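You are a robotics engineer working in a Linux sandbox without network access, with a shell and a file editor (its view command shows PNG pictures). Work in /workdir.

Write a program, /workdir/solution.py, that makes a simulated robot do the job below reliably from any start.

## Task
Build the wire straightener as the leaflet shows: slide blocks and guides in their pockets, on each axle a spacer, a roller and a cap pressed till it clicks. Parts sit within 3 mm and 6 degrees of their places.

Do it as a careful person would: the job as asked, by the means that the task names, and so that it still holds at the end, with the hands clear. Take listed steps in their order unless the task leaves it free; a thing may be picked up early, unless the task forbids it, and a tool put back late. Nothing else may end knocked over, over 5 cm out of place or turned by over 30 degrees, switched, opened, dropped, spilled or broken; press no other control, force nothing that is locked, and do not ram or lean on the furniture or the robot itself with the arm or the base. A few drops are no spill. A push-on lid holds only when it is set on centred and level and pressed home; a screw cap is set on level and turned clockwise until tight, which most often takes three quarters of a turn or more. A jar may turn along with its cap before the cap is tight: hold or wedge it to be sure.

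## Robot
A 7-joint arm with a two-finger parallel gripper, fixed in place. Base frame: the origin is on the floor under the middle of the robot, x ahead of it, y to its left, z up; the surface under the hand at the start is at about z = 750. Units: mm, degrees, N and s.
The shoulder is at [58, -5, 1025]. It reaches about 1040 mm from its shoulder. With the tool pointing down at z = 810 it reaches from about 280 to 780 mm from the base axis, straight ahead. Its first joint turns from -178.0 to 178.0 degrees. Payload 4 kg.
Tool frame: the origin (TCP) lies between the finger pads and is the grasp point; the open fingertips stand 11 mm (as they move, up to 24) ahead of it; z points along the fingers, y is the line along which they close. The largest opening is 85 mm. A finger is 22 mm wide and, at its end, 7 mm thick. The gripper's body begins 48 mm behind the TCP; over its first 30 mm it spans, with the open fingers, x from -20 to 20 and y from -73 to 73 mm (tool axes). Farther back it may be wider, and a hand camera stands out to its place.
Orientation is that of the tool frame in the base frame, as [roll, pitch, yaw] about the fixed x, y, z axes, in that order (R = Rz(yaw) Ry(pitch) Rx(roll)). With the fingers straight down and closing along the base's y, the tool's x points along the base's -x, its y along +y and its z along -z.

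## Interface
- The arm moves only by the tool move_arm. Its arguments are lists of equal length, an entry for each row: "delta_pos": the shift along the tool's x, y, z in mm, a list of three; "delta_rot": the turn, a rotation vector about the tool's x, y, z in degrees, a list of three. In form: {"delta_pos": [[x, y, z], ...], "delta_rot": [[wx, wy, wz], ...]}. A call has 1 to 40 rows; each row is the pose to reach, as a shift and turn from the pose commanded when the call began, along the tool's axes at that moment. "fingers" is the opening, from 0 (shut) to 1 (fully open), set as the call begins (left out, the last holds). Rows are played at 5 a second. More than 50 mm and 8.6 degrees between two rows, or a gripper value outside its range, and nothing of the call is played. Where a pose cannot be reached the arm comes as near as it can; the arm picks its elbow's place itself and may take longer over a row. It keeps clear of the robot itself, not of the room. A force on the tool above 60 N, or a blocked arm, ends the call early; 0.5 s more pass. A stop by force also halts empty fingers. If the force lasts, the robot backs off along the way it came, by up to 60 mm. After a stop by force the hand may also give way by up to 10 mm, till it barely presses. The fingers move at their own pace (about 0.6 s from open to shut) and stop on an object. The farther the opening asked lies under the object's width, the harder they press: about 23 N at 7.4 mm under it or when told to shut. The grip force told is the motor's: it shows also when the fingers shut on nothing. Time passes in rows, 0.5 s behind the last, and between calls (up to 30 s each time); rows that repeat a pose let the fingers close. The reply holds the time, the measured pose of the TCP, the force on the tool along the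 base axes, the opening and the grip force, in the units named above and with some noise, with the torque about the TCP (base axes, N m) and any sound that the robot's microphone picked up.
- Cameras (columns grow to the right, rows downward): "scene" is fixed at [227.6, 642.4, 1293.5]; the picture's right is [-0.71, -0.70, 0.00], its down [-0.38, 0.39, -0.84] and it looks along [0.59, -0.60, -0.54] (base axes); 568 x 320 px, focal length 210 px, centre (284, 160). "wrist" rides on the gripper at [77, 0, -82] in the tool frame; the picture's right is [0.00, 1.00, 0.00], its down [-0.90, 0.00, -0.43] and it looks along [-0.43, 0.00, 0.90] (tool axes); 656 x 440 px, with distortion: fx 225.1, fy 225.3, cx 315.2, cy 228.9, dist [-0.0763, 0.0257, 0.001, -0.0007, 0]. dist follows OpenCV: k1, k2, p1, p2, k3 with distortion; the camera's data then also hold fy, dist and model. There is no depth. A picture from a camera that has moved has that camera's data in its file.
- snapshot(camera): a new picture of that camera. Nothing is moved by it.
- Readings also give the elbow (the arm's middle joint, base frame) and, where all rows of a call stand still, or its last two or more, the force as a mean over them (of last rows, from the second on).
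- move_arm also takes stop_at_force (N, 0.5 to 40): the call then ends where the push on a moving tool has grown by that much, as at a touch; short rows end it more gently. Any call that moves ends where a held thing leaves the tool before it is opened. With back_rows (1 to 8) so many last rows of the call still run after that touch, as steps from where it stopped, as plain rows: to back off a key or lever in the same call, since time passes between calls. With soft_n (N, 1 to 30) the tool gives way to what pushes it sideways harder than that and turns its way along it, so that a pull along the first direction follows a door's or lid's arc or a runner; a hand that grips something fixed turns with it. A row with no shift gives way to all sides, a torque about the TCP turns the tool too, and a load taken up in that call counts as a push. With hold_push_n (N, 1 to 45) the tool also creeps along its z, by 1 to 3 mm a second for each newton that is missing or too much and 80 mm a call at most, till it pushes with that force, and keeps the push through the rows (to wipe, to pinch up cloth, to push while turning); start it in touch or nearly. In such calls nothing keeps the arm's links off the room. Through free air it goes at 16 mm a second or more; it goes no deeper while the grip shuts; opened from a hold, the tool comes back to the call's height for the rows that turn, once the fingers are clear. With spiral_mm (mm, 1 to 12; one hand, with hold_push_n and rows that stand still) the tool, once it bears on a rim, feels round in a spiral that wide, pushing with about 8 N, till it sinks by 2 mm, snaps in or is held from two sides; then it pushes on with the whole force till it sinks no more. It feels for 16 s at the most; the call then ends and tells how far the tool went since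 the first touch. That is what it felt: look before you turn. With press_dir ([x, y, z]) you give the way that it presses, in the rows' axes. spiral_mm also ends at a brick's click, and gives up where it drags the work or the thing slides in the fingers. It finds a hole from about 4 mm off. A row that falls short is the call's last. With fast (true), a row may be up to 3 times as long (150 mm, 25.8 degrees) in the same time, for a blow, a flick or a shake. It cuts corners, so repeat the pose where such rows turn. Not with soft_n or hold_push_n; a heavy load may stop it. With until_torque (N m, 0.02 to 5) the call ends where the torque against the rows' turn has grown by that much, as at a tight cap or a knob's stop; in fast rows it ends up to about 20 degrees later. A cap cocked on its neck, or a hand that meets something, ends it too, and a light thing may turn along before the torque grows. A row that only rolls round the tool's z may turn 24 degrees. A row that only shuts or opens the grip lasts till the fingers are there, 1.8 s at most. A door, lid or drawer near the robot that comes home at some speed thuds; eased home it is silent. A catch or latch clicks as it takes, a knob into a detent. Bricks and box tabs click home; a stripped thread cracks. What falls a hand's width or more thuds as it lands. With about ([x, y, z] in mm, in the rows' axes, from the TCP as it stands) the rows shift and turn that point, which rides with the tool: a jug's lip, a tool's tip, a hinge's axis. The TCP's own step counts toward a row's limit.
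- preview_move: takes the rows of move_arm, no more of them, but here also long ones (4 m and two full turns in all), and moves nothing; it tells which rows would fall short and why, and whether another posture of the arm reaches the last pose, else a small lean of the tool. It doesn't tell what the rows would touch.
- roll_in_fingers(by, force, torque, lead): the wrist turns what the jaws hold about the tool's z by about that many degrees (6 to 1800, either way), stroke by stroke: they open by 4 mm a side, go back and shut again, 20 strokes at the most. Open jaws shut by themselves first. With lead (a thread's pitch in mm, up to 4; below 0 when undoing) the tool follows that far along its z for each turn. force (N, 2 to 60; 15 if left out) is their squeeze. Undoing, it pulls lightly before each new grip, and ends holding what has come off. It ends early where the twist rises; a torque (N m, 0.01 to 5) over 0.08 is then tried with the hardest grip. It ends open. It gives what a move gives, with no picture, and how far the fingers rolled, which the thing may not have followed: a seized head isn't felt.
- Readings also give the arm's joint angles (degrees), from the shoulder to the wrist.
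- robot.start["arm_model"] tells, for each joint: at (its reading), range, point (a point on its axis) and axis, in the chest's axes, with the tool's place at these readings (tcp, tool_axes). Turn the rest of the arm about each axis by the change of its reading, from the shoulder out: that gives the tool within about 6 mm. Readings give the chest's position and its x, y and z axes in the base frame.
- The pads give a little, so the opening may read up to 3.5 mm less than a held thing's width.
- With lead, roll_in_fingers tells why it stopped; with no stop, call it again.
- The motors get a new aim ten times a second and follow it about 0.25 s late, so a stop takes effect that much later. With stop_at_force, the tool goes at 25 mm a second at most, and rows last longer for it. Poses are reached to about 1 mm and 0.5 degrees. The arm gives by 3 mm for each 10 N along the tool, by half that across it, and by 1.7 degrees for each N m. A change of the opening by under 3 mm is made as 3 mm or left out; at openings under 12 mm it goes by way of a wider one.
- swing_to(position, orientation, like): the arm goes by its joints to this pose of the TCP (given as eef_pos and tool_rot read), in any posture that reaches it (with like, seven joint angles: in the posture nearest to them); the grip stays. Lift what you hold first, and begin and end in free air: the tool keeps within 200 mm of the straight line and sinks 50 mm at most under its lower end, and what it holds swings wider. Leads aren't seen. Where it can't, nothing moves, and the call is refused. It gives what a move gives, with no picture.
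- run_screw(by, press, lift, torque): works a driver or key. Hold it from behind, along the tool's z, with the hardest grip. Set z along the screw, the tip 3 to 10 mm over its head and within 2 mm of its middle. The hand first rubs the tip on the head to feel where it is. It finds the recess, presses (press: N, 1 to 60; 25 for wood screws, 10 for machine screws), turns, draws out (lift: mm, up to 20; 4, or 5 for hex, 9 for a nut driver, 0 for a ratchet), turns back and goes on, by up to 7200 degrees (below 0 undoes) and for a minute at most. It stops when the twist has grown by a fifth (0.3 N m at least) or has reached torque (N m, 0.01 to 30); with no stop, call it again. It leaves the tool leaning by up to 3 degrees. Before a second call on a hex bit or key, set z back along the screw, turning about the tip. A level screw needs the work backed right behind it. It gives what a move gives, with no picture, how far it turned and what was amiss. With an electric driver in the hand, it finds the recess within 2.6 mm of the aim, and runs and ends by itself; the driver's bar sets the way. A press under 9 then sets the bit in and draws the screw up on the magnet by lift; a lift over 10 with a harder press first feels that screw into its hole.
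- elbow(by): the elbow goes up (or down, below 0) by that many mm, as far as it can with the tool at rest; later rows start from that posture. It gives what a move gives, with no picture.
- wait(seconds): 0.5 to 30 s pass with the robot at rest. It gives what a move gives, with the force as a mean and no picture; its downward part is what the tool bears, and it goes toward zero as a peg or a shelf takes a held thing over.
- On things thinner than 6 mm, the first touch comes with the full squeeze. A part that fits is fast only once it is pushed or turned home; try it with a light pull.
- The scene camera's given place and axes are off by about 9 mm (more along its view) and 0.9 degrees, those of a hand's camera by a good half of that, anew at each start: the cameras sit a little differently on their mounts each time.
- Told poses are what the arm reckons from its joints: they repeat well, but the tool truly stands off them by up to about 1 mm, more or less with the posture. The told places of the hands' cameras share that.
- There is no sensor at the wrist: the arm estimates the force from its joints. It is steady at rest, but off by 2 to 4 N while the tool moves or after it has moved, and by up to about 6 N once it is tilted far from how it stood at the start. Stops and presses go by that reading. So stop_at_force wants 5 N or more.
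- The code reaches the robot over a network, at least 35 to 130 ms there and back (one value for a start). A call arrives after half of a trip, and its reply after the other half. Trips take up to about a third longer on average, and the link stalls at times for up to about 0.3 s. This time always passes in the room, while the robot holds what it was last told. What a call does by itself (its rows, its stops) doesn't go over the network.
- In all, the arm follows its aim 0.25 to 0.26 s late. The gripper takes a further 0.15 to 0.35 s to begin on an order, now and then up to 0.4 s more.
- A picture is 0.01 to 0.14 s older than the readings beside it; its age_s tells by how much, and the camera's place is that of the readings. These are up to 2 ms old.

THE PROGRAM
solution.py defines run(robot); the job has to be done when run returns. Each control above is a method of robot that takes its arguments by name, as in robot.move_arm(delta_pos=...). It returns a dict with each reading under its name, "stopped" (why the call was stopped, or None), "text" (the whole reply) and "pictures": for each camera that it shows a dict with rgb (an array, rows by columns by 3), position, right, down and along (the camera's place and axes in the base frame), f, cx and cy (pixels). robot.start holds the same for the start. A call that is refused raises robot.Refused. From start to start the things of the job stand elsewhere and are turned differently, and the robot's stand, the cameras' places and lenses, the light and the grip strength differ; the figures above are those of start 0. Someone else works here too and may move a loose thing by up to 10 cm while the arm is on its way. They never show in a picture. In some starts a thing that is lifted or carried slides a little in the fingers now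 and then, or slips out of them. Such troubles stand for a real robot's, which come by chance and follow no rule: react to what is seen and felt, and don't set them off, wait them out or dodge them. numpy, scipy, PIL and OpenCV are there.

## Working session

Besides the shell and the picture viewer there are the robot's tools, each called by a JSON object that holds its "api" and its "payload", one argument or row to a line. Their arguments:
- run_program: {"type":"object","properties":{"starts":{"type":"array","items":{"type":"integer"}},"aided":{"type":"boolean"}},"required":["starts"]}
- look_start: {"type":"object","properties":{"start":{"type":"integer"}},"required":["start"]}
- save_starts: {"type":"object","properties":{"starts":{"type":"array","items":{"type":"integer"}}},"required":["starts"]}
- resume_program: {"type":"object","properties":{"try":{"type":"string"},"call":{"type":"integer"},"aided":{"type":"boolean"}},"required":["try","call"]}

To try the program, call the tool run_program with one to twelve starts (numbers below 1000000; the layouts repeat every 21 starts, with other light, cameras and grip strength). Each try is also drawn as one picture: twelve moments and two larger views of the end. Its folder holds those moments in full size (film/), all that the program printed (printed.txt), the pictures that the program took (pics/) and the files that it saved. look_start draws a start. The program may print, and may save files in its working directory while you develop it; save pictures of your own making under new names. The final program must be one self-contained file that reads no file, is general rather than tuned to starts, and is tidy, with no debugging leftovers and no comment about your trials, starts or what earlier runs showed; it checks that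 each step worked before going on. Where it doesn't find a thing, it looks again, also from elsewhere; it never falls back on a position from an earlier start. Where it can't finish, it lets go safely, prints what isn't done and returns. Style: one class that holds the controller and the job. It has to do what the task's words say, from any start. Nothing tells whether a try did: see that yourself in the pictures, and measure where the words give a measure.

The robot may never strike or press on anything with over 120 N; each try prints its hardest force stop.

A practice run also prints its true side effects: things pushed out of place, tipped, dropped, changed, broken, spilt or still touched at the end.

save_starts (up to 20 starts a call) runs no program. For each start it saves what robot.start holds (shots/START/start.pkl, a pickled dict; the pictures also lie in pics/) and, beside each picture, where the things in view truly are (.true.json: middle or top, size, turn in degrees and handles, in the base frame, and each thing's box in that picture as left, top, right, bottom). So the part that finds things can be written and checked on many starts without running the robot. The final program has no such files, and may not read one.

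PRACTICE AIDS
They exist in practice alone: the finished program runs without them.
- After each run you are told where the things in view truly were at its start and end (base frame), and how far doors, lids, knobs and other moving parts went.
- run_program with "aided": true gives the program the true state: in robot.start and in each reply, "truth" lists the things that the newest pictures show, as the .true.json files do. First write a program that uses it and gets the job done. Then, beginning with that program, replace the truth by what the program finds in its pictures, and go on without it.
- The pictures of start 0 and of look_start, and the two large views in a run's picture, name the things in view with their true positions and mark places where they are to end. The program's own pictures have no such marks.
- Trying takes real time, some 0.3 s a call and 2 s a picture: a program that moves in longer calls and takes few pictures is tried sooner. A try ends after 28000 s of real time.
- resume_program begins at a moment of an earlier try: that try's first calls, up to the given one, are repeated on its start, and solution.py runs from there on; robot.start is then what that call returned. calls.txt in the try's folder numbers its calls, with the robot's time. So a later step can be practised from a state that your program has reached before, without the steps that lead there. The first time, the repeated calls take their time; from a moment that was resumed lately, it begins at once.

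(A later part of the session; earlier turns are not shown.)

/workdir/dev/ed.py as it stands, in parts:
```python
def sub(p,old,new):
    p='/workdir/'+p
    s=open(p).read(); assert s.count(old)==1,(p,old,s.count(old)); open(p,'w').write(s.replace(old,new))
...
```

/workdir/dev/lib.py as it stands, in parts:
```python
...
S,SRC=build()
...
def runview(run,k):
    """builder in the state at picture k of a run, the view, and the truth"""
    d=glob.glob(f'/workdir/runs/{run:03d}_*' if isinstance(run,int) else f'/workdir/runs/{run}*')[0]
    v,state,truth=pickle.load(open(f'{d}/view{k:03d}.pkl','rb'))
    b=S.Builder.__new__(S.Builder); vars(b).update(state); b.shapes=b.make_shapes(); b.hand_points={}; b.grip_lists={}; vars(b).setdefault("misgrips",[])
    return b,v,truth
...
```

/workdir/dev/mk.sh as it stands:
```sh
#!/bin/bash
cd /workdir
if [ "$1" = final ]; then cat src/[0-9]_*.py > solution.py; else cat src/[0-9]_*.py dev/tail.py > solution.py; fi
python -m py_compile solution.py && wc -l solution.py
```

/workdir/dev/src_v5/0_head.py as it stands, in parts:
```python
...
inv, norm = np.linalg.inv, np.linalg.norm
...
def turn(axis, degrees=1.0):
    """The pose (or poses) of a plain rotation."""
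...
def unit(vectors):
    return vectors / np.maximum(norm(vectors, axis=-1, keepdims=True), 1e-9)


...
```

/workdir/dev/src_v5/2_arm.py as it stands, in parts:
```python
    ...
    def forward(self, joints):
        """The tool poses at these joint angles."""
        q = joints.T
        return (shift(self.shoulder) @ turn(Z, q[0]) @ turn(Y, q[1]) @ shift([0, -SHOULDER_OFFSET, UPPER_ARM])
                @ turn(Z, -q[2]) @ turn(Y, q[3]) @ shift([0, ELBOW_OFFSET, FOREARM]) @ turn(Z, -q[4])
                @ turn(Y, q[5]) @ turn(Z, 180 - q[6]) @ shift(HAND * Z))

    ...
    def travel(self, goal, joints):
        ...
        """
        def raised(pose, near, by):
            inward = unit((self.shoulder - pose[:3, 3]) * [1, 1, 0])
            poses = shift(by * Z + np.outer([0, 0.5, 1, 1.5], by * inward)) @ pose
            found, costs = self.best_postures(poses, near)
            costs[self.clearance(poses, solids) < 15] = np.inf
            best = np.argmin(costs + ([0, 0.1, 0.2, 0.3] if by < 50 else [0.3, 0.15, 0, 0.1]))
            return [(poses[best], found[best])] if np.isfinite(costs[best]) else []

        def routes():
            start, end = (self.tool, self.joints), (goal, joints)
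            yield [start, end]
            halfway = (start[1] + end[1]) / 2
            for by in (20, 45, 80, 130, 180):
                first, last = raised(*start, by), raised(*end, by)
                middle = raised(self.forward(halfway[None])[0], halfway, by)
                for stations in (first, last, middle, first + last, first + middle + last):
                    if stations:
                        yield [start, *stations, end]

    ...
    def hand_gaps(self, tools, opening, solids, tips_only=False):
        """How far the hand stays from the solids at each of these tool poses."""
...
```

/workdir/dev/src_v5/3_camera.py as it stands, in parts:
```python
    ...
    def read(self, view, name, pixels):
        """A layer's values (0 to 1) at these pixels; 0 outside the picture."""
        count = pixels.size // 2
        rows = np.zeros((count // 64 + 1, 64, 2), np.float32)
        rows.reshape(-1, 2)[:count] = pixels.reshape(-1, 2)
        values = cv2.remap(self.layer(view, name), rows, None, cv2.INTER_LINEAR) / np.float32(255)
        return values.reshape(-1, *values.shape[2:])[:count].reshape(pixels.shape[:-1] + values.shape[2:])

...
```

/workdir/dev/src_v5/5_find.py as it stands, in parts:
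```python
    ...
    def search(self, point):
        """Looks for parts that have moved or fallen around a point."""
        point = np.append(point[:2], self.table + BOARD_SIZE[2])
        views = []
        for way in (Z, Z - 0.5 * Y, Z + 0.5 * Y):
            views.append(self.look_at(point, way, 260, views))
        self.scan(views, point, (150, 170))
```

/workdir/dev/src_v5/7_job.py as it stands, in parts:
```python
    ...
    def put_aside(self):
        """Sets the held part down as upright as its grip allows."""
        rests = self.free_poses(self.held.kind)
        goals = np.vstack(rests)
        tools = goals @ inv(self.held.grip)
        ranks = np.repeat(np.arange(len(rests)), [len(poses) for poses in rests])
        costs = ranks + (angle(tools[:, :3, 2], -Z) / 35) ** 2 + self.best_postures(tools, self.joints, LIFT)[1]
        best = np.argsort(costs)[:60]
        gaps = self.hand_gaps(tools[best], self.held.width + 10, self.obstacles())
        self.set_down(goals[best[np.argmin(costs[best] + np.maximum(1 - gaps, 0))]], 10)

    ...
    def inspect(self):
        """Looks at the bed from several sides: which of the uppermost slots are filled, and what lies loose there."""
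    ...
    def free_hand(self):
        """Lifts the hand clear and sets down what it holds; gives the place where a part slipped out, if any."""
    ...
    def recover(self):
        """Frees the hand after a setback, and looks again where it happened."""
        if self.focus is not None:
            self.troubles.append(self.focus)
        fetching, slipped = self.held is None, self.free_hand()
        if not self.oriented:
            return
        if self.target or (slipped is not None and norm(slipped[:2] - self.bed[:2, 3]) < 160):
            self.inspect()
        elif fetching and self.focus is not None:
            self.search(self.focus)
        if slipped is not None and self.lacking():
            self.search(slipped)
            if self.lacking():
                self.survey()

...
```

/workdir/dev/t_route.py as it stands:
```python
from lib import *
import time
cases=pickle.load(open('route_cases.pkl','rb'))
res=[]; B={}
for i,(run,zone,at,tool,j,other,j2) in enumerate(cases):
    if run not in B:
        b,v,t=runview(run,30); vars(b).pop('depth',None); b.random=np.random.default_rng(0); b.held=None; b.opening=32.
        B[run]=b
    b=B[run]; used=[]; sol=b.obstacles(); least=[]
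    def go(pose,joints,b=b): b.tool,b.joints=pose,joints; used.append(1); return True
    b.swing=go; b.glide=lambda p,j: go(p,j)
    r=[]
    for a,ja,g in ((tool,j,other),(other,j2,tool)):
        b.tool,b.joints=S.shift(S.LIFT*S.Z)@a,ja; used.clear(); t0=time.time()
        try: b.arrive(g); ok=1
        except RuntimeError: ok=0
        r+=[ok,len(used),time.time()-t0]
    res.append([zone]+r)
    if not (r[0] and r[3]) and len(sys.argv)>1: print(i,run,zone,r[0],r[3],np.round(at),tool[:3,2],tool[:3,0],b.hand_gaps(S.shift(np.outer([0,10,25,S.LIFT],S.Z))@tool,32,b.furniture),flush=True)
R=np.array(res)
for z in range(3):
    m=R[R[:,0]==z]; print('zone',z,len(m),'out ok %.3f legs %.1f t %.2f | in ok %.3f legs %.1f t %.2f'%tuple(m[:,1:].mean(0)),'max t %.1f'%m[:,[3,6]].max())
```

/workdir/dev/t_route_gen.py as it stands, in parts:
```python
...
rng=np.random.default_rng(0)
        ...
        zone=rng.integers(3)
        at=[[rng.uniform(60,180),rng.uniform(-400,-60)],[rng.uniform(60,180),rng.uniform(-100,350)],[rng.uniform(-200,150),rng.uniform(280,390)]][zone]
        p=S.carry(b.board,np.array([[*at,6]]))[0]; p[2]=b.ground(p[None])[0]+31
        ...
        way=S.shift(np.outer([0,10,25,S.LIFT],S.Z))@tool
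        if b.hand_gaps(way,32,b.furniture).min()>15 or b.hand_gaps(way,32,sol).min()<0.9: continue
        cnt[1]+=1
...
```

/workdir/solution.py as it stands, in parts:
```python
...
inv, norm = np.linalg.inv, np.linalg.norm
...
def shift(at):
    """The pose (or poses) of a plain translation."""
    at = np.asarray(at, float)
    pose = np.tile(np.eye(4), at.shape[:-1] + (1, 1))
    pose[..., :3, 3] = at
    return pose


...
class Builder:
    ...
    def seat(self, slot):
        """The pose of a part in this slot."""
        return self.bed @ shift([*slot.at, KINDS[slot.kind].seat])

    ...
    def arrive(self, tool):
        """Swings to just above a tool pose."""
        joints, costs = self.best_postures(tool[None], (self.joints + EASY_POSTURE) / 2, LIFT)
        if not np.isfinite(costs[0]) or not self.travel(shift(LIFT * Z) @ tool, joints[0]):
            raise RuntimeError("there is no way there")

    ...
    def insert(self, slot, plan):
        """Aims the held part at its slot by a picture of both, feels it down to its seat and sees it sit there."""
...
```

```bash
cd /workdir/dev; export OMP_NUM_THREADS=1 OPENBLAS_NUM_THREADS=1
python - <<'E'
s=open('t_route_gen.py').read()
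s=s.replace("b.hand_gaps(way,32,b.furniture).min()>15","b.hand_gaps(way[-1:],32,b.furniture).min()>13").replace("n<40","n<150").replace("<25:","<30:")
s=s.replace("[[rng.uniform(60,180),rng.uniform(-400,-60)],[rng.uniform(60,180),rng.uniform(-100,350)],[rng.uniform(-200,150),rng.uniform(280,390)]]","[[rng.uniform(60,200),rng.uniform(-400,-100)],[rng.uniform(110,210),rng.uniform(-100,60)],[rng.uniform(-200,200),rng.uniform(60,390)]]")
open('t_route_gen.py','w').write(s)
E
timeout 300 python t_route_gen.py | grep -v array; timeout 280 python t_route.py v
```

```text
  150 13417 18.77003002166748 [6092, 150, 0]
  150 11758 16.20166850090027 [4542, 150, 0]
  150 10733 15.100465297698975 [4617, 150, 0]
  150 14002 19.30661106109619 [6527, 150, 0]
  150 12552 16.951201677322388 [5798, 150, 0]
  150 13235 17.845208644866943 [6023, 150, 0]
154 031_start185 1 0 0 [165.  -8.] [ 0.49 -0.15 -0.86] [ 0.82 -0.25  0.51] [11.76 11.76 11.76 11.76]
871 023_start180 1 0 0 [144. -29.] [ 0.33  0.02 -0.94] [0.94 0.06 0.33] [10.9  10.9  10.91 10.92]
zone 0 632 out ok 1.000 legs 1.8 t 0.02 | in ok 1.000 legs 1.8 t 0.02 max t 0.2
zone 1 160 out ok 0.988 legs 2.2 t 0.03 | in ok 0.988 legs 2.2 t 0.03 max t 0.2
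zone 2 108 out ok 1.000 legs 1.8 t 0.02 | in ok 1.000 legs 1.8 t 0.02 max t 0.2
```

```bash
cd /workdir/dev; export OMP_NUM_THREADS=1 OPENBLAS_NUM_THREADS=1
grep -n "self.focus\|self.target\|self.random" ../src/*.py | cut -c1-140
python - <<'E'
from ed import *
sub('src/2_arm.py','''        def raised(pose, near, by):
            inward = unit((self.shoulder - pose[:3, 3]) * [1, 1, 0])
''','''        def raised(pose, near, by, veer):
            inward = turn(Z, veer)[:3, :3] @ unit((self.shoulder - pose[:3, 3]) * [1, 1, 0])
''')
sub('src/2_arm.py','''            for by in (20, 45, 80, 130, 180):
                first, last = raised(*start, by), raised(*end, by)
                middle = raised(self.forward(halfway[None])[0], halfway, by)
''','''            for veer, by in product((0, -40, 40), (20, 45, 80, 130, 180)):
                first, last = raised(*start, by, veer), raised(*end, by, veer)
                middle = raised(self.forward(halfway[None])[0], halfway, by, veer)
''')
sub('src/7_job.py','''        best = np.argsort(costs)[:60]
''','''        costs += self.random.uniform(0, 0.3, len(costs))  # so that a way that is barred isn't tried again and again
        best = np.argsort(costs)[:60]
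''')
sub('src/7_job.py','''        fetching, slipped = self.held is None, self.free_hand()
        if not self.oriented:
            return
        if self.target or (slipped is not None and norm(slipped[:2] - self.bed[:2, 3]) < 160):
            self.inspect()
        elif fetching and self.focus is not None:
            self.search(self.focus)
''','''        focus, target = None if self.held else self.focus, self.target
        slipped = self.free_hand()
        self.focus = self.target = None
        if not self.oriented:
            return
        if target or (slipped is not None and norm(slipped[:2] - self.bed[:2, 3]) < 160):
            self.inspect()
        elif focus is not None:
            self.search(focus)
''')
E
timeout 280 python t_route.py v
```

```text
../src/1_init.py:6:        self.focus = self.target = None  # the place where a part is being fetched, and the slot that is being filled
../src/1_init.py:17:        self.random = np.random.default_rng(0)
../src/2_arm.py:9:        if self.target and any(sound in str(reply.get("heard")) for sound in ("snap", "click")):
../src/2_arm.py:10:            self.target.clicked = True
../src/5_find.py:33:        for count, aside in enumerate(self.random.uniform(-30, 30) + np.array([220, 30, -200, 400])):
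../src/5_find.py:86:        views = views or self.survey_views(self.random.uniform(-35, 35, 2))
../src/7_job.py:24:        self.focus = part.pose[:3, 3]
../src/7_job.py:25:        self.misgrips.append((self.focus, plan.start @ plan.tool))
../src/7_job.py:118:                if not (self.target.clicked if kind == "cap" else height() < 2):
../src/7_job.py:129:        self.target, slot.clicked, slot.presses = slot, False, 0
../src/7_job.py:159:        self.target = slot
../src/7_job.py:216:        self.focus = part.pose[:3, 3]
../src/7_job.py:265:        if self.focus is not None:
../src/7_job.py:266:            self.troubles.append(self.focus)
../src/7_job.py:270:        if self.target or (slipped is not None and norm(slipped[:2] - self.bed[:2, 3]) < 160):
../src/7_job.py:272:        elif fetching and self.focus is not None:
../src/7_job.py:273:            self.search(self.focus)
../src/7_job.py:281:        self.focus = self.target = None
zone 0 632 out ok 1.000 legs 1.8 t 0.02 | in ok 1.000 legs 1.8 t 0.02 max t 0.2
zone 1 160 out ok 1.000 legs 2.2 t 0.03 | in ok 1.000 legs 2.3 t 0.04 max t 0.2
zone 2 108 out ok 1.000 legs 1.8 t 0.02 | in ok 1.000 legs 1.8 t 0.02 max t 0.2
```

```bash
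cd /workdir/dev; export OMP_NUM_THREADS=1 OPENBLAS_NUM_THREADS=1
cat > /tmp/d.py <<'E'
import sys; sys.path.insert(0,'/workdir/dev')
from lib import *
b,v,t=runview('031_start2133',46); b.random=np.random.default_rng(0)
T,J=b.tool.copy(),b.joints.copy()
part=min(b.loose,key=lambda p:np.linalg.norm(p.pose[:2,3]-T[:2,3]))
print(part.kind)
b.held=SimpleNamespace(kind=part.kind,grip=S.inv(S.shift(-45*S.Z)@T)@part.pose,width=17.7); b.opening=17.7
b.loose=[p for p in b.loose if p is not part]
used=[]
def go(pose,joints): b.tool,b.joints=pose,joints; used.append(pose[:3,3].round()); return True
b.swing=go; b.glide=go
for h in (0,65):
  for slot in b.slots[2:7]:
    b.tool,b.joints=S.shift(h*S.Z)@T,J; used.clear()
    goal=b.seat(slot)@S.inv(b.held.grip)
    try: b.arrive(goal); print(h,slot.at,used)
    except RuntimeError as e: print(h,slot.at,e)
E
python /tmp/d.py; ./mk.sh final; awk 'length>120' ../solution.py
```

```text
spacer
0 [14. 66.] [array([747., 195., 887.]), array([747., 195., 867.])]
0 [14.  0.] [array([747., 129., 887.]), array([747., 129., 867.])]
0 [ 14. -66.] [array([782., 119., 880.]), array([737., 113., 891.]), array([747.,  63., 912.]), array([747.,  63., 867.])]
0 [-14.  33.] [array([719., 162., 912.]), array([719., 162., 867.])]
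0 [-14. -33.] [array([782., 119., 880.]), array([719.,  96., 867.])]
65 [14. 66.] [array([747., 195., 867.])]
65 [14.  0.] [array([747., 129., 867.])]
65 [ 14. -66.] [array([782., 119., 945.]), array([737., 113., 891.]), array([747.,  63., 912.]), array([747.,  63., 867.])]
65 [-14.  33.] [array([719., 162., 867.])]
65 [-14. -33.] [array([793., 112., 920.]), array([719.,  96., 867.])]
1504 solution.py
```

{"api": "run_program", "payload": {
  "starts": [7026,7047,7068,7032,7033,7034,7035,7036,7037,7038,7039,7040]
}}

```text
start 7026: the program ran to its end; ended at 1084 s after 602 calls; force stops 0; side effects: none; picture: runs/036_start7026/film.png
truly, at the start (base frame, mm): blue slide block middle [722.0, 478.0, 780.0], turned -129.0 degrees; blue slide block middle [503.0, 419.0, 786.0], turned -3.0 degrees; yellow wire guide middle [776.0, -161.0, 784.0], turned 140.0 degrees; yellow wire guide middle [728.0, -191.0, 784.0], turned -40.0 degrees; brass spacer middle [638.0, -161.0, 767.0], turned -18.0 degrees; grooved steel roller middle [645.0, 301.0, 768.0], turned 40.0 degrees; grooved steel roller middle [635.0, 424.0, 768.0], turned 38.0 degrees; brass spacer middle [581.0, -24.0, 767.0], turned 17.0 degrees; grooved steel roller middle [517.0, 470.0, 763.0], turned -171.0 degrees; brass spacer middle [740.0, -27.0, 767.0], turned 37.0 degrees; grooved steel roller middle [549.0, 216.0, 768.0], turned 176.0 degrees; brass spacer middle [627.0, -79.0, 767.0], turned 40.0 degrees; grooved steel roller middle [461.0, 315.0, 768.0], turned -129.0 degrees; red axle cap middle [752.0, -278.0, 756.0], turned 5.0 degrees; red axle cap middle [644.0, -239.0, 756.0], turned -80.0 degrees; red axle cap middle [701.0, -25.0, 768.0], turned 92.0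 degrees
truly, at the end (base frame, mm): blue slide block middle [721.0, 97.0, 800.0], turned -90.0 degrees; blue slide block middle [721.0, 164.0, 800.0], turned -90.0 degrees; yellow wire guide middle [736.0, 18.0, 798.0], turned 90.0 degrees; yellow wire guide middle [735.0, 242.0, 798.0], turned -90.0 degrees; grooved steel roller middle [750.0, 64.0, 810.0], turned 23.0 degrees; grooved steel roller middle [721.0, 164.0, 810.0], turned 94.0 degrees; grooved steel roller middle [721.0, 97.0, 810.0], turned 84.0 degrees; grooved steel roller middle [750.0, 130.0, 810.0], turned 143.0 degrees; grooved steel roller middle [750.0, 196.0, 810.0], turned -119.0 degrees; red axle cap middle [721.0, 97.0, 823.0], turned 56.0 degrees; red axle cap middle [721.0, 164.0, 823.0], turned -25.0 degrees; red axle cap middle [750.0, 64.0, 823.0], turned 64.0 degrees; red axle cap middle [750.0, 196.0, 823.0], turned 180.0 degrees; red axle cap middle [750.0, 130.0, 823.0], turned 58.0 degrees; straightener bed middle [735.0, 130.0, 793.0], turned -90.0 degrees; straightener kit board middle [635.0, 130.0, 759.0], turned -90.0 degrees
setback: a swing was cut short: the held thing left the tool; the commanded pose is now the measured one
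setback: a swing was cut short: the held thing left the tool; the commanded pose is now the measured one
the straightener is built

start 7047: the program ran to its end; ended at 850 s after 492 calls; force stops 0; side effects: none; picture: runs/036_start7047/film.png
truly, at the start (base frame, mm): blue slide block middle [722.0, 478.0, 780.0], turned -129.0 degrees; blue slide block middle [503.0, 419.0, 786.0], turned -3.0 degrees; yellow wire guide middle [776.0, -161.0, 784.0], turned 140.0 degrees; yellow wire guide middle [728.0, -191.0, 784.0], turned -40.0 degrees; brass spacer middle [638.0, -161.0, 767.0], turned -18.0 degrees; grooved steel roller middle [645.0, 301.0, 768.0], turned 40.0 degrees; brass spacer middle [803.0, 108.0, 767.0], turned -82.0 degrees; grooved steel roller middle [635.0, 424.0, 768.0], turned 38.0 degrees; brass spacer middle [581.0, -24.0, 767.0], turned 17.0 degrees; grooved steel roller middle [517.0, 470.0, 763.0], turned -171.0 degrees; grooved steel roller middle [549.0, 216.0, 768.0], turned 176.0 degrees; brass spacer middle [627.0, -79.0, 767.0], turned 40.0 degrees; grooved steel roller middle [461.0, 315.0, 768.0], turned -129.0 degrees; red axle cap middle [752.0, -278.0, 756.0], turned 5.0 degrees; red axle cap middle [644.0, -239.0, 756.0], turned -80.0 degrees; red axle cap middle [701.0, -25.0, 768.0], turned 92.0 degrees
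truly, at the end (base frame, mm): blue slide block middle [721.0, 97.0, 800.0], turned -90.0 degrees; blue slide block middle [721.0, 163.0, 800.0], turned -90.0 degrees; yellow wire guide middle [735.0, 18.0, 798.0], turned 90.0 degrees; yellow wire guide middle [736.0, 242.0, 798.0], turned -90.0 degrees; grooved steel roller middle [750.0, 64.0, 810.0], turned 4.0 degrees; grooved steel roller middle [722.0, 163.0, 810.0], turned 87.0 degrees; grooved steel roller middle [721.0, 97.0, 810.0], turned -178.0 degrees; grooved steel roller middle [750.0, 130.0, 810.0], turned 139.0 degrees; grooved steel roller middle [750.0, 196.0, 810.0], turned -111.0 degrees; red axle cap middle [721.0, 97.0, 823.0], turned 59.0 degrees; red axle cap middle [721.0, 163.0, 823.0], turned -12.0 degrees; red axle cap middle [750.0, 64.0, 823.0], turned 59.0 degrees; red axle cap middle [750.0, 196.0, 823.0], turned -166.0 degrees; red axle cap middle [750.0, 130.0, 823.0], turned 145.0 degrees; straightener bed middle [735.0, 130.0, 793.0], turned -90.0 degrees; straightener kit board middle [635.0, 130.0, 759.0], turned -90.0 degrees
setback: the roller isn't where it was
the straightener is built

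start 7068: the program ran to its end; ended at 832 s after 497 calls; force stops 0; side effects: none; picture: runs/036_start7068/film.png
truly, at the start (base frame, mm): blue slide block middle [722.0, 478.0, 780.0], turned -129.0 degrees; blue slide block middle [503.0, 419.0, 786.0], turned -3.0 degrees; yellow wire guide middle [776.0, -161.0, 784.0], turned 140.0 degrees; yellow wire guide middle [728.0, -191.0, 784.0], turned -40.0 degrees; brass spacer middle [638.0, -161.0, 767.0], turned -18.0 degrees; grooved steel roller middle [645.0, 301.0, 768.0], turned 40.0 degrees; brass spacer middle [803.0, 108.0, 767.0], turned -82.0 degrees; grooved steel roller middle [635.0, 424.0, 768.0], turned 38.0 degrees; brass spacer middle [581.0, -24.0, 767.0], turned 17.0 degrees; grooved steel roller middle [517.0, 470.0, 763.0], turned -171.0 degrees; grooved steel roller middle [549.0, 216.0, 768.0], turned 176.0 degrees; brass spacer middle [627.0, -79.0, 767.0], turned 40.0 degrees; grooved steel roller middle [461.0, 315.0, 768.0], turned -129.0 degrees; red axle cap middle [752.0, -278.0, 756.0], turned 5.0 degrees; red axle cap middle [644.0, -239.0, 756.0], turned -80.0 degrees; red axle cap middle [701.0, -25.0, 768.0], turned 92.0 degrees
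truly, at the end (base frame, mm): blue slide block middle [721.0, 97.0, 800.0], turned -90.0 degrees; blue slide block middle [721.0, 163.0, 800.0], turned -90.0 degrees; yellow wire guide middle [736.0, 18.0, 798.0], turned 90.0 degrees; yellow wire guide middle [735.0, 242.0, 798.0], turned -90.0 degrees; grooved steel roller middle [750.0, 64.0, 810.0], turned 26.0 degrees; grooved steel roller middle [721.0, 163.0, 810.0], turned 80.0 degrees; grooved steel roller middle [721.0, 96.0, 810.0], turned 174.0 degrees; grooved steel roller middle [750.0, 129.0, 810.0], turned -176.0 degrees; grooved steel roller middle [750.0, 196.0, 810.0], turned -118.0 degrees; red axle cap middle [721.0, 97.0, 823.0], turned 55.0 degrees; red axle cap middle [750.0, 64.0, 823.0], turned -4.0 degrees; red axle cap middle [721.0, 163.0, 823.0], turned 67.0 degrees; red axle cap middle [750.0, 196.0, 823.0], turned -162.0 degrees; red axle cap middle [750.0, 130.0, 823.0], turned 56.0 degrees; straightener bed middle [735.0, 130.0, 793.0], turned -90.0 degrees; straightener kit board middle [635.0, 130.0, 759.0], turned -90.0 degrees
setback: the roller isn't where it was
the straightener is built

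start 7032: the program ran to its end; ended at 813 s after 482 calls; force stops 0; side effects: none; picture: runs/036_start7032/film.png
truly, at the start (base frame, mm): blue slide block middle [560.0, 177.0, 786.0], turned -26.0 degrees; blue slide block middle [551.0, 234.0, 786.0], turned 162.0 degrees; yellow wire guide middle [672.0, 103.0, 784.0], turned -170.0 degrees; yellow wire guide middle [667.0, -43.0, 784.0], turned -83.0 degrees; grooved steel roller middle [786.0, 554.0, 768.0], turned -96.0 degrees; brass spacer middle [627.0, 10.0, 767.0], turned -91.0 degrees; grooved steel roller middle [590.0, 409.0, 768.0], turned -1.0 degrees; brass spacer middle [500.0, 344.0, 767.0], turned -68.0 degrees; grooved steel roller middle [571.0, 536.0, 768.0], turned -68.0 degrees; brass spacer middle [502.0, 200.0, 767.0], turned -177.0 degrees; grooved steel roller middle [500.0, 244.0, 768.0], turned 93.0 degrees; brass spacer middle [525.0, 13.0, 767.0], turned 180.0 degrees; red axle cap middle [513.0, -84.0, 756.0], turned -15.0 degrees; red axle cap middle [664.0, -134.0, 756.0], turned 62.0 degrees; red axle cap middle [520.0, 58.0, 768.0], turned -96.0 degrees; red axle cap middle [723.0, -119.0, 756.0], turned 31.0 degrees
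truly, at the end (base frame, mm): blue slide block middle [721.0, 247.0, 800.0], turned -90.0 degrees; blue slide block middle [722.0, 313.0, 800.0], turned 90.0 degrees; yellow wire guide middle [736.0, 392.0, 798.0], turned -90.0 degrees; yellow wire guide middle [736.0, 168.0, 798.0], turned -90.0 degrees; grooved steel roller middle [721.0, 314.0, 810.0], turned 21.0 degrees; grooved steel roller middle [751.0, 280.0, 810.0], turned -41.0 degrees; grooved steel roller middle [751.0, 214.0, 810.0], turned -124.0 degrees; grooved steel roller middle [751.0, 347.0, 810.0], turned 122.0 degrees; grooved steel roller middle [722.0, 247.0, 810.0], turned -19.0 degrees; red axle cap middle [722.0, 313.0, 823.0], turned 59.0 degrees; red axle cap middle [750.0, 214.0, 823.0], turned 104.0 degrees; red axle cap middle [750.0, 280.0, 823.0], turned -37.0 degrees; red axle cap middle [750.0, 346.0, 823.0], turned 16.0 degrees; straightener bed middle [736.0, 280.0, 793.0], turned -90.0 degrees; straightener kit board middle [635.0, 280.0, 759.0], turned -90.0 degrees; straightener leaflet middle [971.0, 434.0, 883.0], turned -90.0 degrees
the straightener is built

start 7033: the program ran to its end; ended at 934 s after 510 calls; force stops 0; side effects: none; picture: runs/036_start7033/film.png
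truly, at the start (base frame, mm): blue slide block middle [638.0, 383.0, 786.0], turned -8.0 degrees; blue slide block middle [530.0, 177.0, 786.0], turned 76.0 degrees; yellow wire guide middle [503.0, 248.0, 784.0], turned -172.0 degrees; yellow wire guide middle [493.0, -89.0, 784.0], turned -133.0 degrees; brass spacer middle [547.0, -74.0, 767.0], turned 148.0 degrees; grooved steel roller middle [639.0, 229.0, 768.0], turned -100.0 degrees; brass spacer middle [676.0, -117.0, 767.0], turned 162.0 degrees; grooved steel roller middle [782.0, 315.0, 768.0], turned -81.0 degrees; brass spacer middle [530.0, 92.0, 767.0], turned 54.0 degrees; grooved steel roller middle [454.0, 224.0, 765.0], turned 15.0 degrees; brass spacer middle [688.0, -224.0, 755.0], turned 99.0 degrees; grooved steel roller middle [770.0, 522.0, 756.0], turned 131.0 degrees; brass spacer middle [648.0, -48.0, 767.0], turned 37.0 degrees; grooved steel roller middle [709.0, 313.0, 768.0], turned -170.0 degrees; red axle cap middle [772.0, -108.0, 768.0], turned -177.0 degrees; red axle cap middle [606.0, -190.0, 768.0], turned -6.0 degrees
truly, at the end (base frame, mm): blue slide block middle [721.0, 97.0, 800.0], turned -90.0 degrees; blue slide block middle [721.0, 163.0, 800.0], turned 90.0 degrees; yellow wire guide middle [735.0, 18.0, 798.0], turned 90.0 degrees; yellow wire guide middle [736.0, 242.0, 798.0], turned -90.0 degrees; grooved steel roller middle [750.0, 130.0, 810.0], turned -104.0 degrees; grooved steel roller middle [750.0, 64.0, 810.0], turned -104.0 degrees; grooved steel roller middle [721.0, 97.0, 810.0], turned -166.0 degrees; grooved steel roller middle [721.0, 164.0, 810.0], turned -134.0 degrees; grooved steel roller middle [750.0, 196.0, 810.0], turned 180.0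 degrees; red axle cap middle [721.0, 163.0, 823.0], turned -117.0 degrees; red axle cap middle [750.0, 64.0, 823.0], turned 53.0 degrees; red axle cap middle [750.0, 196.0, 823.0], turned -95.0 degrees; red axle cap middle [721.0, 97.0, 823.0], turned -171.0 degrees; red axle cap middle [750.0, 130.0, 823.0], turned 167.0 degrees; straightener bed middle [735.0, 130.0, 793.0], turned -90.0 degrees; straightener kit board middle [635.0, 130.0, 759.0], turned -90.0 degrees
setback: the grip on the spacer is wrong
the straightener is built

start 7034: the program ran to its end; ended at 796 s after 449 calls; force stops 0; side effects: none; picture: runs/036_start7034/film.png
truly, at the start (base frame, mm): blue slide block middle [587.0, 252.0, 786.0], turned 24.0 degrees; blue slide block middle [797.0, 546.0, 774.0], turned -97.0 degrees; yellow wire guide middle [503.0, 39.0, 784.0], turned -176.0 degrees; yellow wire guide middle [580.0, -171.0, 772.0], turned -26.0 degrees; brass spacer middle [532.0, 161.0, 767.0], turned -41.0 degrees; grooved steel roller middle [557.0, 360.0, 768.0], turned -103.0 degrees; brass spacer middle [618.0, 47.0, 767.0], turned -175.0 degrees; grooved steel roller middle [568.0, 302.0, 768.0], turned 90.0 degrees; brass spacer middle [729.0, -144.0, 767.0], turned 111.0 degrees; grooved steel roller middle [604.0, 538.0, 756.0], turned 13.0 degrees; brass spacer middle [512.0, 82.0, 767.0], turned -52.0 degrees; grooved steel roller middle [506.0, 466.0, 768.0], turned 15.0 degrees; brass spacer middle [657.0, -237.0, 755.0], turned 127.0 degrees; grooved steel roller middle [465.0, 245.0, 768.0], turned -32.0 degrees; red axle cap middle [487.0, -134.0, 768.0], turned 34.0 degrees; red axle cap middle [631.0, -178.0, 756.0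], turned -30.0 degrees
truly, at the end (base frame, mm): blue slide block middle [721.0, 214.0, 800.0], turned -90.0 degrees; blue slide block middle [721.0, 148.0, 800.0], turned -90.0 degrees; yellow wire guide middle [736.0, 292.0, 798.0], turned 90.0 degrees; yellow wire guide middle [736.0, 68.0, 798.0], turned -90.0 degrees; grooved steel roller middle [750.0, 114.0, 810.0], turned -144.0 degrees; grooved steel roller middle [750.0, 180.0, 810.0], turned 79.0 degrees; grooved steel roller middle [721.0, 148.0, 810.0], turned 18.0 degrees; grooved steel roller middle [722.0, 214.0, 810.0], turned 32.0 degrees; grooved steel roller middle [750.0, 246.0, 810.0], turned -14.0 degrees; red axle cap middle [750.0, 180.0, 823.0], turned 98.0 degrees; red axle cap middle [721.0, 148.0, 823.0], turned 25.0 degrees; red axle cap middle [721.0, 214.0, 823.0], turned -2.0 degrees; red axle cap middle [750.0, 246.0, 823.0], turned 5.0 degrees; red axle cap middle [750.0, 114.0, 823.0], turned 22.0 degrees; straightener bed middle [735.0, 180.0, 793.0], turned -90.0 degrees; straightener kit board middle [635.0, 180.0, 759.0], turned -90.0 degrees
the straightener is built

start 7035: the program ran to its end; ended at 888 s after 472 calls; force stops 0; side effects: none; picture: runs/036_start7035/film.png
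truly, at the start (base frame, mm): blue slide block middle [741.0, 508.0, 786.0], turned 60.0 degrees; blue slide block middle [635.0, 300.0, 786.0], turned 128.0 degrees; yellow wire guide middle [503.0, 368.0, 784.0], turned -139.0 degrees; yellow wire guide middle [514.0, 210.0, 784.0], turned -145.0 degrees; brass spacer middle [594.0, 95.0, 767.0], turned -166.0 degrees; grooved steel roller middle [483.0, 421.0, 768.0], turned -8.0 degrees; brass spacer middle [366.0, -24.0, 755.0], turned -26.0 degrees; grooved steel roller middle [533.0, 292.0, 768.0], turned 81.0 degrees; brass spacer middle [723.0, -146.0, 755.0], turned 30.0 degrees; grooved steel roller middle [599.0, 582.0, 756.0], turned -97.0 degrees; brass spacer middle [469.0, 35.0, 767.0], turned 105.0 degrees; grooved steel roller middle [571.0, 342.0, 768.0], turned -103.0 degrees; brass spacer middle [630.0, 92.0, 767.0], turned 10.0 degrees; grooved steel roller middle [509.0, 548.0, 768.0], turned -178.0 degrees; red axle cap middle [508.0, 106.0, 768.0], turned 92.0 degrees; red axle cap middle [606.0, -84.0, 768.0], turned -53.0 degrees
truly, at the end (base frame, mm): blue slide block middle [722.0, 198.0, 800.0], turned -90.0 degrees; blue slide block middle [722.0, 264.0, 800.0], turned 90.0 degrees; yellow wire guide middle [736.0, 119.0, 798.0], turned -90.0 degrees; yellow wire guide middle [736.0, 342.0, 798.0], turned -90.0 degrees; grooved steel roller middle [722.0, 264.0, 810.0], turned 20.0 degrees; grooved steel roller middle [722.0, 198.0, 810.0], turned -148.0 degrees; grooved steel roller middle [751.0, 165.0, 810.0], turned -155.0 degrees; grooved steel roller middle [750.0, 297.0, 810.0], turned -163.0 degrees; grooved steel roller middle [751.0, 231.0, 810.0], turned 121.0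 degrees; red axle cap middle [750.0, 296.0, 823.0], turned 52.0 degrees; red axle cap middle [750.0, 164.0, 823.0], turned -50.0 degrees; red axle cap middle [722.0, 198.0, 823.0], turned -169.0 degrees; red axle cap middle [722.0, 264.0, 823.0], turned -5.0 degrees; red axle cap middle [750.0, 230.0, 823.0], turned -102.0 degrees; straightener bed middle [736.0, 230.0, 793.0], turned -90.0 degrees; straightener kit board middle [635.0, 230.0, 759.0], turned -90.0 degrees
setback: the fingers met something over the roller
the straightener is built

start 7036: the program ran to its end; ended at 925 s after 533 calls; force stops 0; side effects: none; picture: runs/036_start7036/film.png
truly, at the start (base frame, mm): blue slide block middle [518.0, 168.0, 786.0], turned 146.0 degrees; blue slide block middle [581.0, 574.0, 774.0], turned -91.0 degrees; yellow wire guide middle [522.0, 246.0, 784.0], turned 82.0 degrees; yellow wire guide middle [581.0, 418.0, 784.0], turned -42.0 degrees; brass spacer middle [700.0, -77.0, 767.0], turned -175.0 degrees; grooved steel roller middle [819.0, 597.0, 756.0], turned 180.0 degrees; brass spacer middle [646.0, -141.0, 755.0], turned 91.0 degrees; grooved steel roller middle [628.0, 335.0, 768.0], turned -112.0 degrees; brass spacer middle [529.0, -10.0, 767.0], turned -61.0 degrees; grooved steel roller middle [481.0, 455.0, 768.0], turned 148.0 degrees; brass spacer middle [626.0, -110.0, 759.0], turned 180.0 degrees; grooved steel roller middle [703.0, 494.0, 768.0], turned 58.0 degrees; brass spacer middle [488.0, -4.0, 767.0], turned 175.0 degrees; grooved steel roller middle [772.0, 408.0, 768.0], turned 153.0 degrees; red axle cap middle [710.0, -168.0, 756.0], turned 109.0 degrees; red axle cap middle [563.0, 25.0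, 768.0], turned 72.0 degrees
truly, at the end (base frame, mm): blue slide block middle [721.0, 263.0, 800.0], turned 90.0 degrees; blue slide block middle [721.0, 197.0, 800.0], turned -90.0 degrees; yellow wire guide middle [736.0, 343.0, 798.0], turned 90.0 degrees; yellow wire guide middle [736.0, 118.0, 798.0], turned -90.0 degrees; grooved steel roller middle [722.0, 198.0, 810.0], turned -30.0 degrees; grooved steel roller middle [750.0, 231.0, 810.0], turned -140.0 degrees; brass spacer middle [750.0, 164.0, 799.0], turned -57.0 degrees; grooved steel roller middle [750.0, 296.0, 810.0], turned 107.0 degrees; grooved steel roller middle [750.0, 164.0, 810.0], turned 31.0 degrees; grooved steel roller middle [722.0, 263.0, 810.0], turned -147.0 degrees; red axle cap middle [750.0, 164.0, 823.0], turned 146.0 degrees; red axle cap middle [750.0, 296.0, 823.0], turned 42.0 degrees; red axle cap middle [750.0, 230.0, 823.0], turned 107.0 degrees; red axle cap middle [721.0, 197.0, 823.0], turned -30.0 degrees; red axle cap middle [721.0, 263.0, 823.0], turned -85.0 degrees; straightener bed middle [735.0, 230.0, 793.0], turned -90.0 degrees
setback: the roller slipped in the fingers, or out of them
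setback: the cap slipped in the fingers, or out of them
the straightener is built

start 7037: the program ran to its end; ended at 914 s after 521 calls; force stops 0; side effects: none; picture: runs/036_start7037/film.png
truly, at the start (base frame, mm): blue slide block middle [553.0, 351.0, 786.0], turned 95.0 degrees; blue slide block middle [547.0, 114.0, 786.0], turned 171.0 degrees; yellow wire guide middle [592.0, -162.0, 761.0], turned 88.0 degrees; yellow wire guide middle [651.0, 272.0, 784.0], turned 125.0 degrees; brass spacer middle [710.0, 13.0, 767.0], turned 176.0 degrees; grooved steel roller middle [550.0, 420.0, 768.0], turned 124.0 degrees; brass spacer middle [461.0, 13.0, 767.0], turned 96.0 degrees; grooved steel roller middle [762.0, 372.0, 768.0], turned -113.0 degrees; brass spacer middle [463.0, 188.0, 767.0], turned 93.0 degrees; brass spacer middle [809.0, -204.0, 755.0], turned 79.0 degrees; grooved steel roller middle [472.0, 233.0, 768.0], turned -110.0 degrees; brass spacer middle [501.0, -96.0, 767.0], turned 15.0 degrees; grooved steel roller middle [492.0, 377.0, 768.0], turned 86.0 degrees; red axle cap middle [623.0, -237.0, 756.0], turned -74.0 degrees; red axle cap middle [784.0, -84.0, 768.0], turned -118.0 degrees; red axle cap middle [605.0, 275.0, 768.0], turned 1.0 degrees
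truly, at the end (base frame, mm): blue slide block middle [721.0, 147.0, 800.0], turned 90.0 degrees; blue slide block middle [721.0, 213.0, 800.0], turned 90.0 degrees; yellow wire guide middle [736.0, 68.0, 798.0], turned 90.0 degrees; yellow wire guide middle [736.0, 292.0, 798.0], turned 91.0 degrees; grooved steel roller middle [721.0, 214.0, 810.0], turned 158.0 degrees; grooved steel roller middle [721.0, 147.0, 810.0], turned -54.0 degrees; grooved steel roller middle [750.0, 114.0, 810.0], turned 52.0 degrees; grooved steel roller middle [750.0, 246.0, 810.0], turned -165.0 degrees; grooved steel roller middle [750.0, 180.0, 810.0], turned 33.0 degrees; red axle cap middle [750.0, 180.0, 823.0], turned -21.0 degrees; red axle cap middle [721.0, 147.0, 823.0], turned -50.0 degrees; red axle cap middle [721.0, 213.0, 823.0], turned -14.0 degrees; red axle cap middle [750.0, 114.0, 823.0], turned -3.0 degrees; red axle cap middle [750.0, 246.0, 823.0], turned -164.0 degrees; straightener bed middle [735.0, 180.0, 793.0], turned -90.0 degrees; straightener kit board middle [635.0, 180.0, 759.0], turned -90.0 degrees
the straightener is built

start 7038: the program ran to its end; ended at 914 s after 515 calls; force stops 0; side effects: none; picture: runs/036_start7038/film.png
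truly, at the start (base frame, mm): blue slide block middle [788.0, 430.0, 774.0], turned -97.0 degrees; blue slide block middle [470.0, 301.0, 786.0], turned -28.0 degrees; yellow wire guide middle [666.0, 240.0, 784.0], turned 77.0 degrees; yellow wire guide middle [628.0, -197.0, 784.0], turned -154.0 degrees; brass spacer middle [731.0, -233.0, 767.0], turned 122.0 degrees; grooved steel roller middle [570.0, 219.0, 768.0], turned -89.0 degrees; brass spacer middle [580.0, -125.0, 767.0], turned -69.0 degrees; grooved steel roller middle [517.0, 222.0, 768.0], turned 41.0 degrees; brass spacer middle [476.0, -2.0, 767.0], turned 170.0 degrees; grooved steel roller middle [708.0, 334.0, 768.0], turned -52.0 degrees; brass spacer middle [674.0, -82.0, 767.0], turned 16.0 degrees; grooved steel roller middle [533.0, 60.0, 768.0], turned 88.0 degrees; brass spacer middle [606.0, -306.0, 755.0], turned -5.0 degrees; grooved steel roller middle [608.0, 152.0, 768.0], turned -165.0 degrees; red axle cap middle [493.0, -194.0, 768.0], turned -23.0 degrees; red axle cap middle [550.0, -249.0, 768.0], turned -59.0 degrees
truly, at the end (base frame, mm): blue slide block middle [721.0, 47.0, 800.0], turned -90.0 degrees; blue slide block middle [721.0, 113.0, 800.0], turned -90.0 degrees; yellow wire guide middle [735.0, 192.0, 798.0], turned 90.0 degrees; yellow wire guide middle [736.0, -32.0, 798.0], turned -90.0 degrees; grooved steel roller middle [750.0, 14.0, 810.0], turned -129.0 degrees; grooved steel roller middle [750.0, 80.0, 810.0], turned -6.0 degrees; grooved steel roller middle [722.0, 48.0, 810.0], turned 15.0 degrees; grooved steel roller middle [750.0, 146.0, 810.0], turned 127.0 degrees; grooved steel roller middle [721.0, 114.0, 810.0], turned -75.0 degrees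; red axle cap middle [750.0, 146.0, 823.0], turned -19.0 degrees; red axle cap middle [721.0, 47.0, 823.0], turned 103.0 degrees; red axle cap middle [721.0, 113.0, 823.0], turned 8.0 degrees; red axle cap middle [750.0, 80.0, 823.0], turned -153.0 degrees; red axle cap middle [750.0, 14.0, 823.0], turned -170.0 degrees; straightener bed middle [736.0, 80.0, 793.0], turned -90.0 degrees; straightener kit board middle [635.0, 80.0, 759.0], turned -90.0 degrees
setback: a swing was cut short: the held thing left the tool; the commanded pose is now the measured one
setback: the spacer slipped in the fingers, or out of them
the straightener is built

start 7039: the program ran to its end; ended at 742 s after 446 calls; force stops 0; side effects: none; picture: runs/036_start7039/film.png
truly, at the start (base frame, mm): blue slide block middle [535.0, 319.0, 786.0], turned 4.0 degrees; blue slide block middle [482.0, 299.0, 786.0], turned 44.0 degrees; yellow wire guide middle [561.0, -176.0, 784.0], turned 54.0 degrees; yellow wire guide middle [682.0, -249.0, 772.0], turned 115.0 degrees; brass spacer middle [542.0, -55.0, 767.0], turned 67.0 degrees; grooved steel roller middle [620.0, 217.0, 768.0], turned 34.0 degrees; brass spacer middle [713.0, -38.0, 767.0], turned 98.0 degrees; grooved steel roller middle [653.0, 432.0, 768.0], turned 103.0 degrees; brass spacer middle [520.0, 85.0, 767.0], turned -153.0 degrees; grooved steel roller middle [597.0, 433.0, 768.0], turned 168.0 degrees; brass spacer middle [570.0, 105.0, 767.0], turned 105.0 degrees; grooved steel roller middle [662.0, 366.0, 768.0], turned -4.0 degrees; brass spacer middle [683.0, -194.0, 767.0], turned 151.0 degrees; grooved steel roller middle [527.0, 133.0, 768.0], turned 103.0 degrees;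 red axle cap middle [729.0, -128.0, 768.0], turned -132.0 degrees; red axle cap middle [607.0, -275.0, 756.0], turned 109.0 degrees
truly, at the end (base frame, mm): blue slide block middle [721.0, 163.0, 800.0], turned 90.0 degrees; blue slide block middle [721.0, 97.0, 800.0], turned 90.0 degrees; yellow wire guide middle [736.0, 242.0, 798.0], turned 90.0 degrees; yellow wire guide middle [735.0, 18.0, 798.0], turned 90.0 degrees; grooved steel roller middle [750.0, 130.0, 810.0], turned 15.0 degrees; grooved steel roller middle [721.0, 98.0, 810.0], turned 157.0 degrees; grooved steel roller middle [750.0, 64.0, 810.0], turned 122.0 degrees; grooved steel roller middle [721.0, 163.0, 810.0], turned 50.0 degrees; grooved steel roller middle [750.0, 196.0, 810.0], turned 73.0 degrees; red axle cap middle [721.0, 97.0, 823.0], turned -94.0 degrees; red axle cap middle [721.0, 163.0, 823.0], turned 178.0 degrees; red axle cap middle [750.0, 196.0, 823.0], turned -52.0 degrees; red axle cap middle [750.0, 64.0, 823.0], turned 155.0 degrees; red axle cap middle [750.0, 130.0, 823.0], turned 147.0 degrees; straightener bed middle [735.0, 130.0, 793.0], turned -90.0 degrees; straightener kit board middle [635.0, 130.0, 759.0], turned -90.0 degrees
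the straightener is built

start 7040: the program ran to its end; ended at 1021 s after 567 calls; force stops 0; side effects: none; picture: runs/036_start7040/film.png
truly, at the start (base frame, mm): blue slide block middle [775.0, 448.0, 763.0], turned -97.0 degrees; blue slide block middle [702.0, 396.0, 786.0], turned -76.0 degrees; yellow wire guide middle [602.0, 140.0, 784.0], turned 127.0 degrees; yellow wire guide middle [529.0, -212.0, 784.0], turned 140.0 degrees; grooved steel roller middle [477.0, 270.0, 768.0], turned -170.0 degrees; brass spacer middle [515.0, -49.0, 767.0], turned 163.0 degrees; grooved steel roller middle [790.0, 319.0, 768.0], turned -90.0 degrees; grooved steel roller middle [549.0, 229.0, 768.0], turned 8.0 degrees; brass spacer middle [470.0, -92.0, 767.0], turned -105.0 degrees; grooved steel roller middle [605.0, 210.0, 768.0], turned -65.0 degrees; grooved steel roller middle [464.0, 217.0, 768.0], turned 125.0 degrees; red axle cap middle [571.0, -81.0, 768.0], turned 9.0 degrees; red axle cap middle [508.0, 99.0, 768.0], turned 168.0 degrees; red axle cap middle [471.0, 25.0, 768.0], turned -67.0 degrees
truly, at the end (base frame, mm): blue slide block middle [721.0, 47.0, 800.0], turned 90.0 degrees; blue slide block middle [721.0, 113.0, 800.0], turned -90.0 degrees; yellow wire guide middle [736.0, -32.0, 798.0], turned 90.0 degrees; yellow wire guide middle [736.0, 192.0, 798.0], turned 90.0 degrees; grooved steel roller middle [750.0, 80.0, 810.0], turned 137.0 degrees; grooved steel roller middle [722.0, 47.0, 810.0], turned -35.0 degrees; grooved steel roller middle [750.0, 14.0, 810.0], turned -85.0 degrees; grooved steel roller middle [722.0, 114.0, 810.0], turned -7.0 degrees; grooved steel roller middle [750.0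, 146.0, 810.0], turned 71.0 degrees; red axle cap middle [721.0, 47.0, 823.0], turned 57.0 degrees; red axle cap middle [750.0, 80.0, 823.0], turned 163.0 degrees; red axle cap middle [750.0, 146.0, 823.0], turned 130.0 degrees; red axle cap middle [721.0, 113.0, 823.0], turned -13.0 degrees; red axle cap middle [750.0, 14.0, 823.0], turned 90.0 degrees; straightener bed middle [735.0, 80.0, 793.0], turned -90.0 degrees; straightener kit board middle [635.0, 80.0, 759.0], turned -90.0 degrees
setback: the block isn't where it was
setback: the block slipped in the fingers, or out of them
setback: a swing was cut short: the held thing left the tool; the commanded pose is now the measured one
the straightener is built
```

```bash
cd /workdir; cp solution.py dev/final_v3.py; rm -rf dev/src_v6; cp -r src dev/src_v6; cat dev/t_final.py; cd dev; python t_final.py 036; ls ../runs/036_start7032 ../runs/036_start7032/film; ls ../runs/036_start7032/pics | tail -4
```

```text
import sys,glob,json,cv2,numpy as np,os,re
ims=[]
for d in sorted(glob.glob(f'/workdir/runs/{sys.argv[1]}_*'),key=lambda d:int(d.split('start')[1])):
    fs=sorted(glob.glob(d+'/pics/*_wrist.png'),key=lambda f:int(os.path.basename(f).split('_')[0]))
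    for f in fs[-3:-1]:
        im=cv2.imread(f); b,g,r=[im[...,k].astype(float) for k in range(3)]
        m=((r-g)>0.3*(r+10))&(abs(g-b)<0.15*r)&(r>50); m[330:]=0; m[:50]=0
        ys,xs=np.nonzero(m); cx,cy=np.median(xs),np.median(ys); k=1.15
        M=np.array([[k,0,240-k*cx],[0,k,150-k*cy]]); c=cv2.warpAffine(im,M,(480,300),flags=cv2.INTER_CUBIC)
        cv2.putText(c,d.split('start')[1],(5,20),0,.7,(255,255,255),2); ims.append(c)
    t=open(d+'/calls.txt').read()
    print(os.path.basename(d),{w:len(re.findall(w,t)) for w in (r'snap\b','click','thud')})
while len(ims)%4: ims.append(ims[0]*0)
cv2.imwrite('/tmp/a.png',np.vstack([np.hstack(ims[i:i+4]) for i in range(0,len(ims),4)]))
036_start7026 {'snap\\b': 0, 'click': 0, 'thud': 0}
036_start7032 {'snap\\b': 0, 'click': 0, 'thud': 0}
036_start7033 {'snap\\b': 0, 'click': 0, 'thud': 0}
036_start7034 {'snap\\b': 0, 'click': 0, 'thud': 0}
036_start7035 {'snap\\b': 0, 'click': 0, 'thud': 0}
036_start7036 {'snap\\b': 0, 'click': 0, 'thud': 0}
036_start7037 {'snap\\b': 0, 'click': 0, 'thud': 0}
036_start7038 {'snap\\b': 0, 'click': 0, 'thud': 0}
036_start7039 {'snap\\b': 0, 'click': 0, 'thud': 0}
036_start7040 {'snap\\b': 0, 'click': 0, 'thud': 0}
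036_start7047 {'snap\\b': 0, 'click': 0, 'thud': 0}
036_start7068 {'snap\\b': 0, 'click': 0, 'thud': 0}
../runs/036_start7032:
calls.txt
film
film.png
pics
printed.txt
solution.py

../runs/036_start7032/film:
00_0s.png
01_26s.png
02_76s.png
03_108s.png
04_152s.png
05_191s.png
06_270s.png
07_338s.png
08_462s.png
09_571s.png
10_743s.png
11_813s.png
530_wrist.json
530_wrist.png
532_wrist.json
532_wrist.png
```

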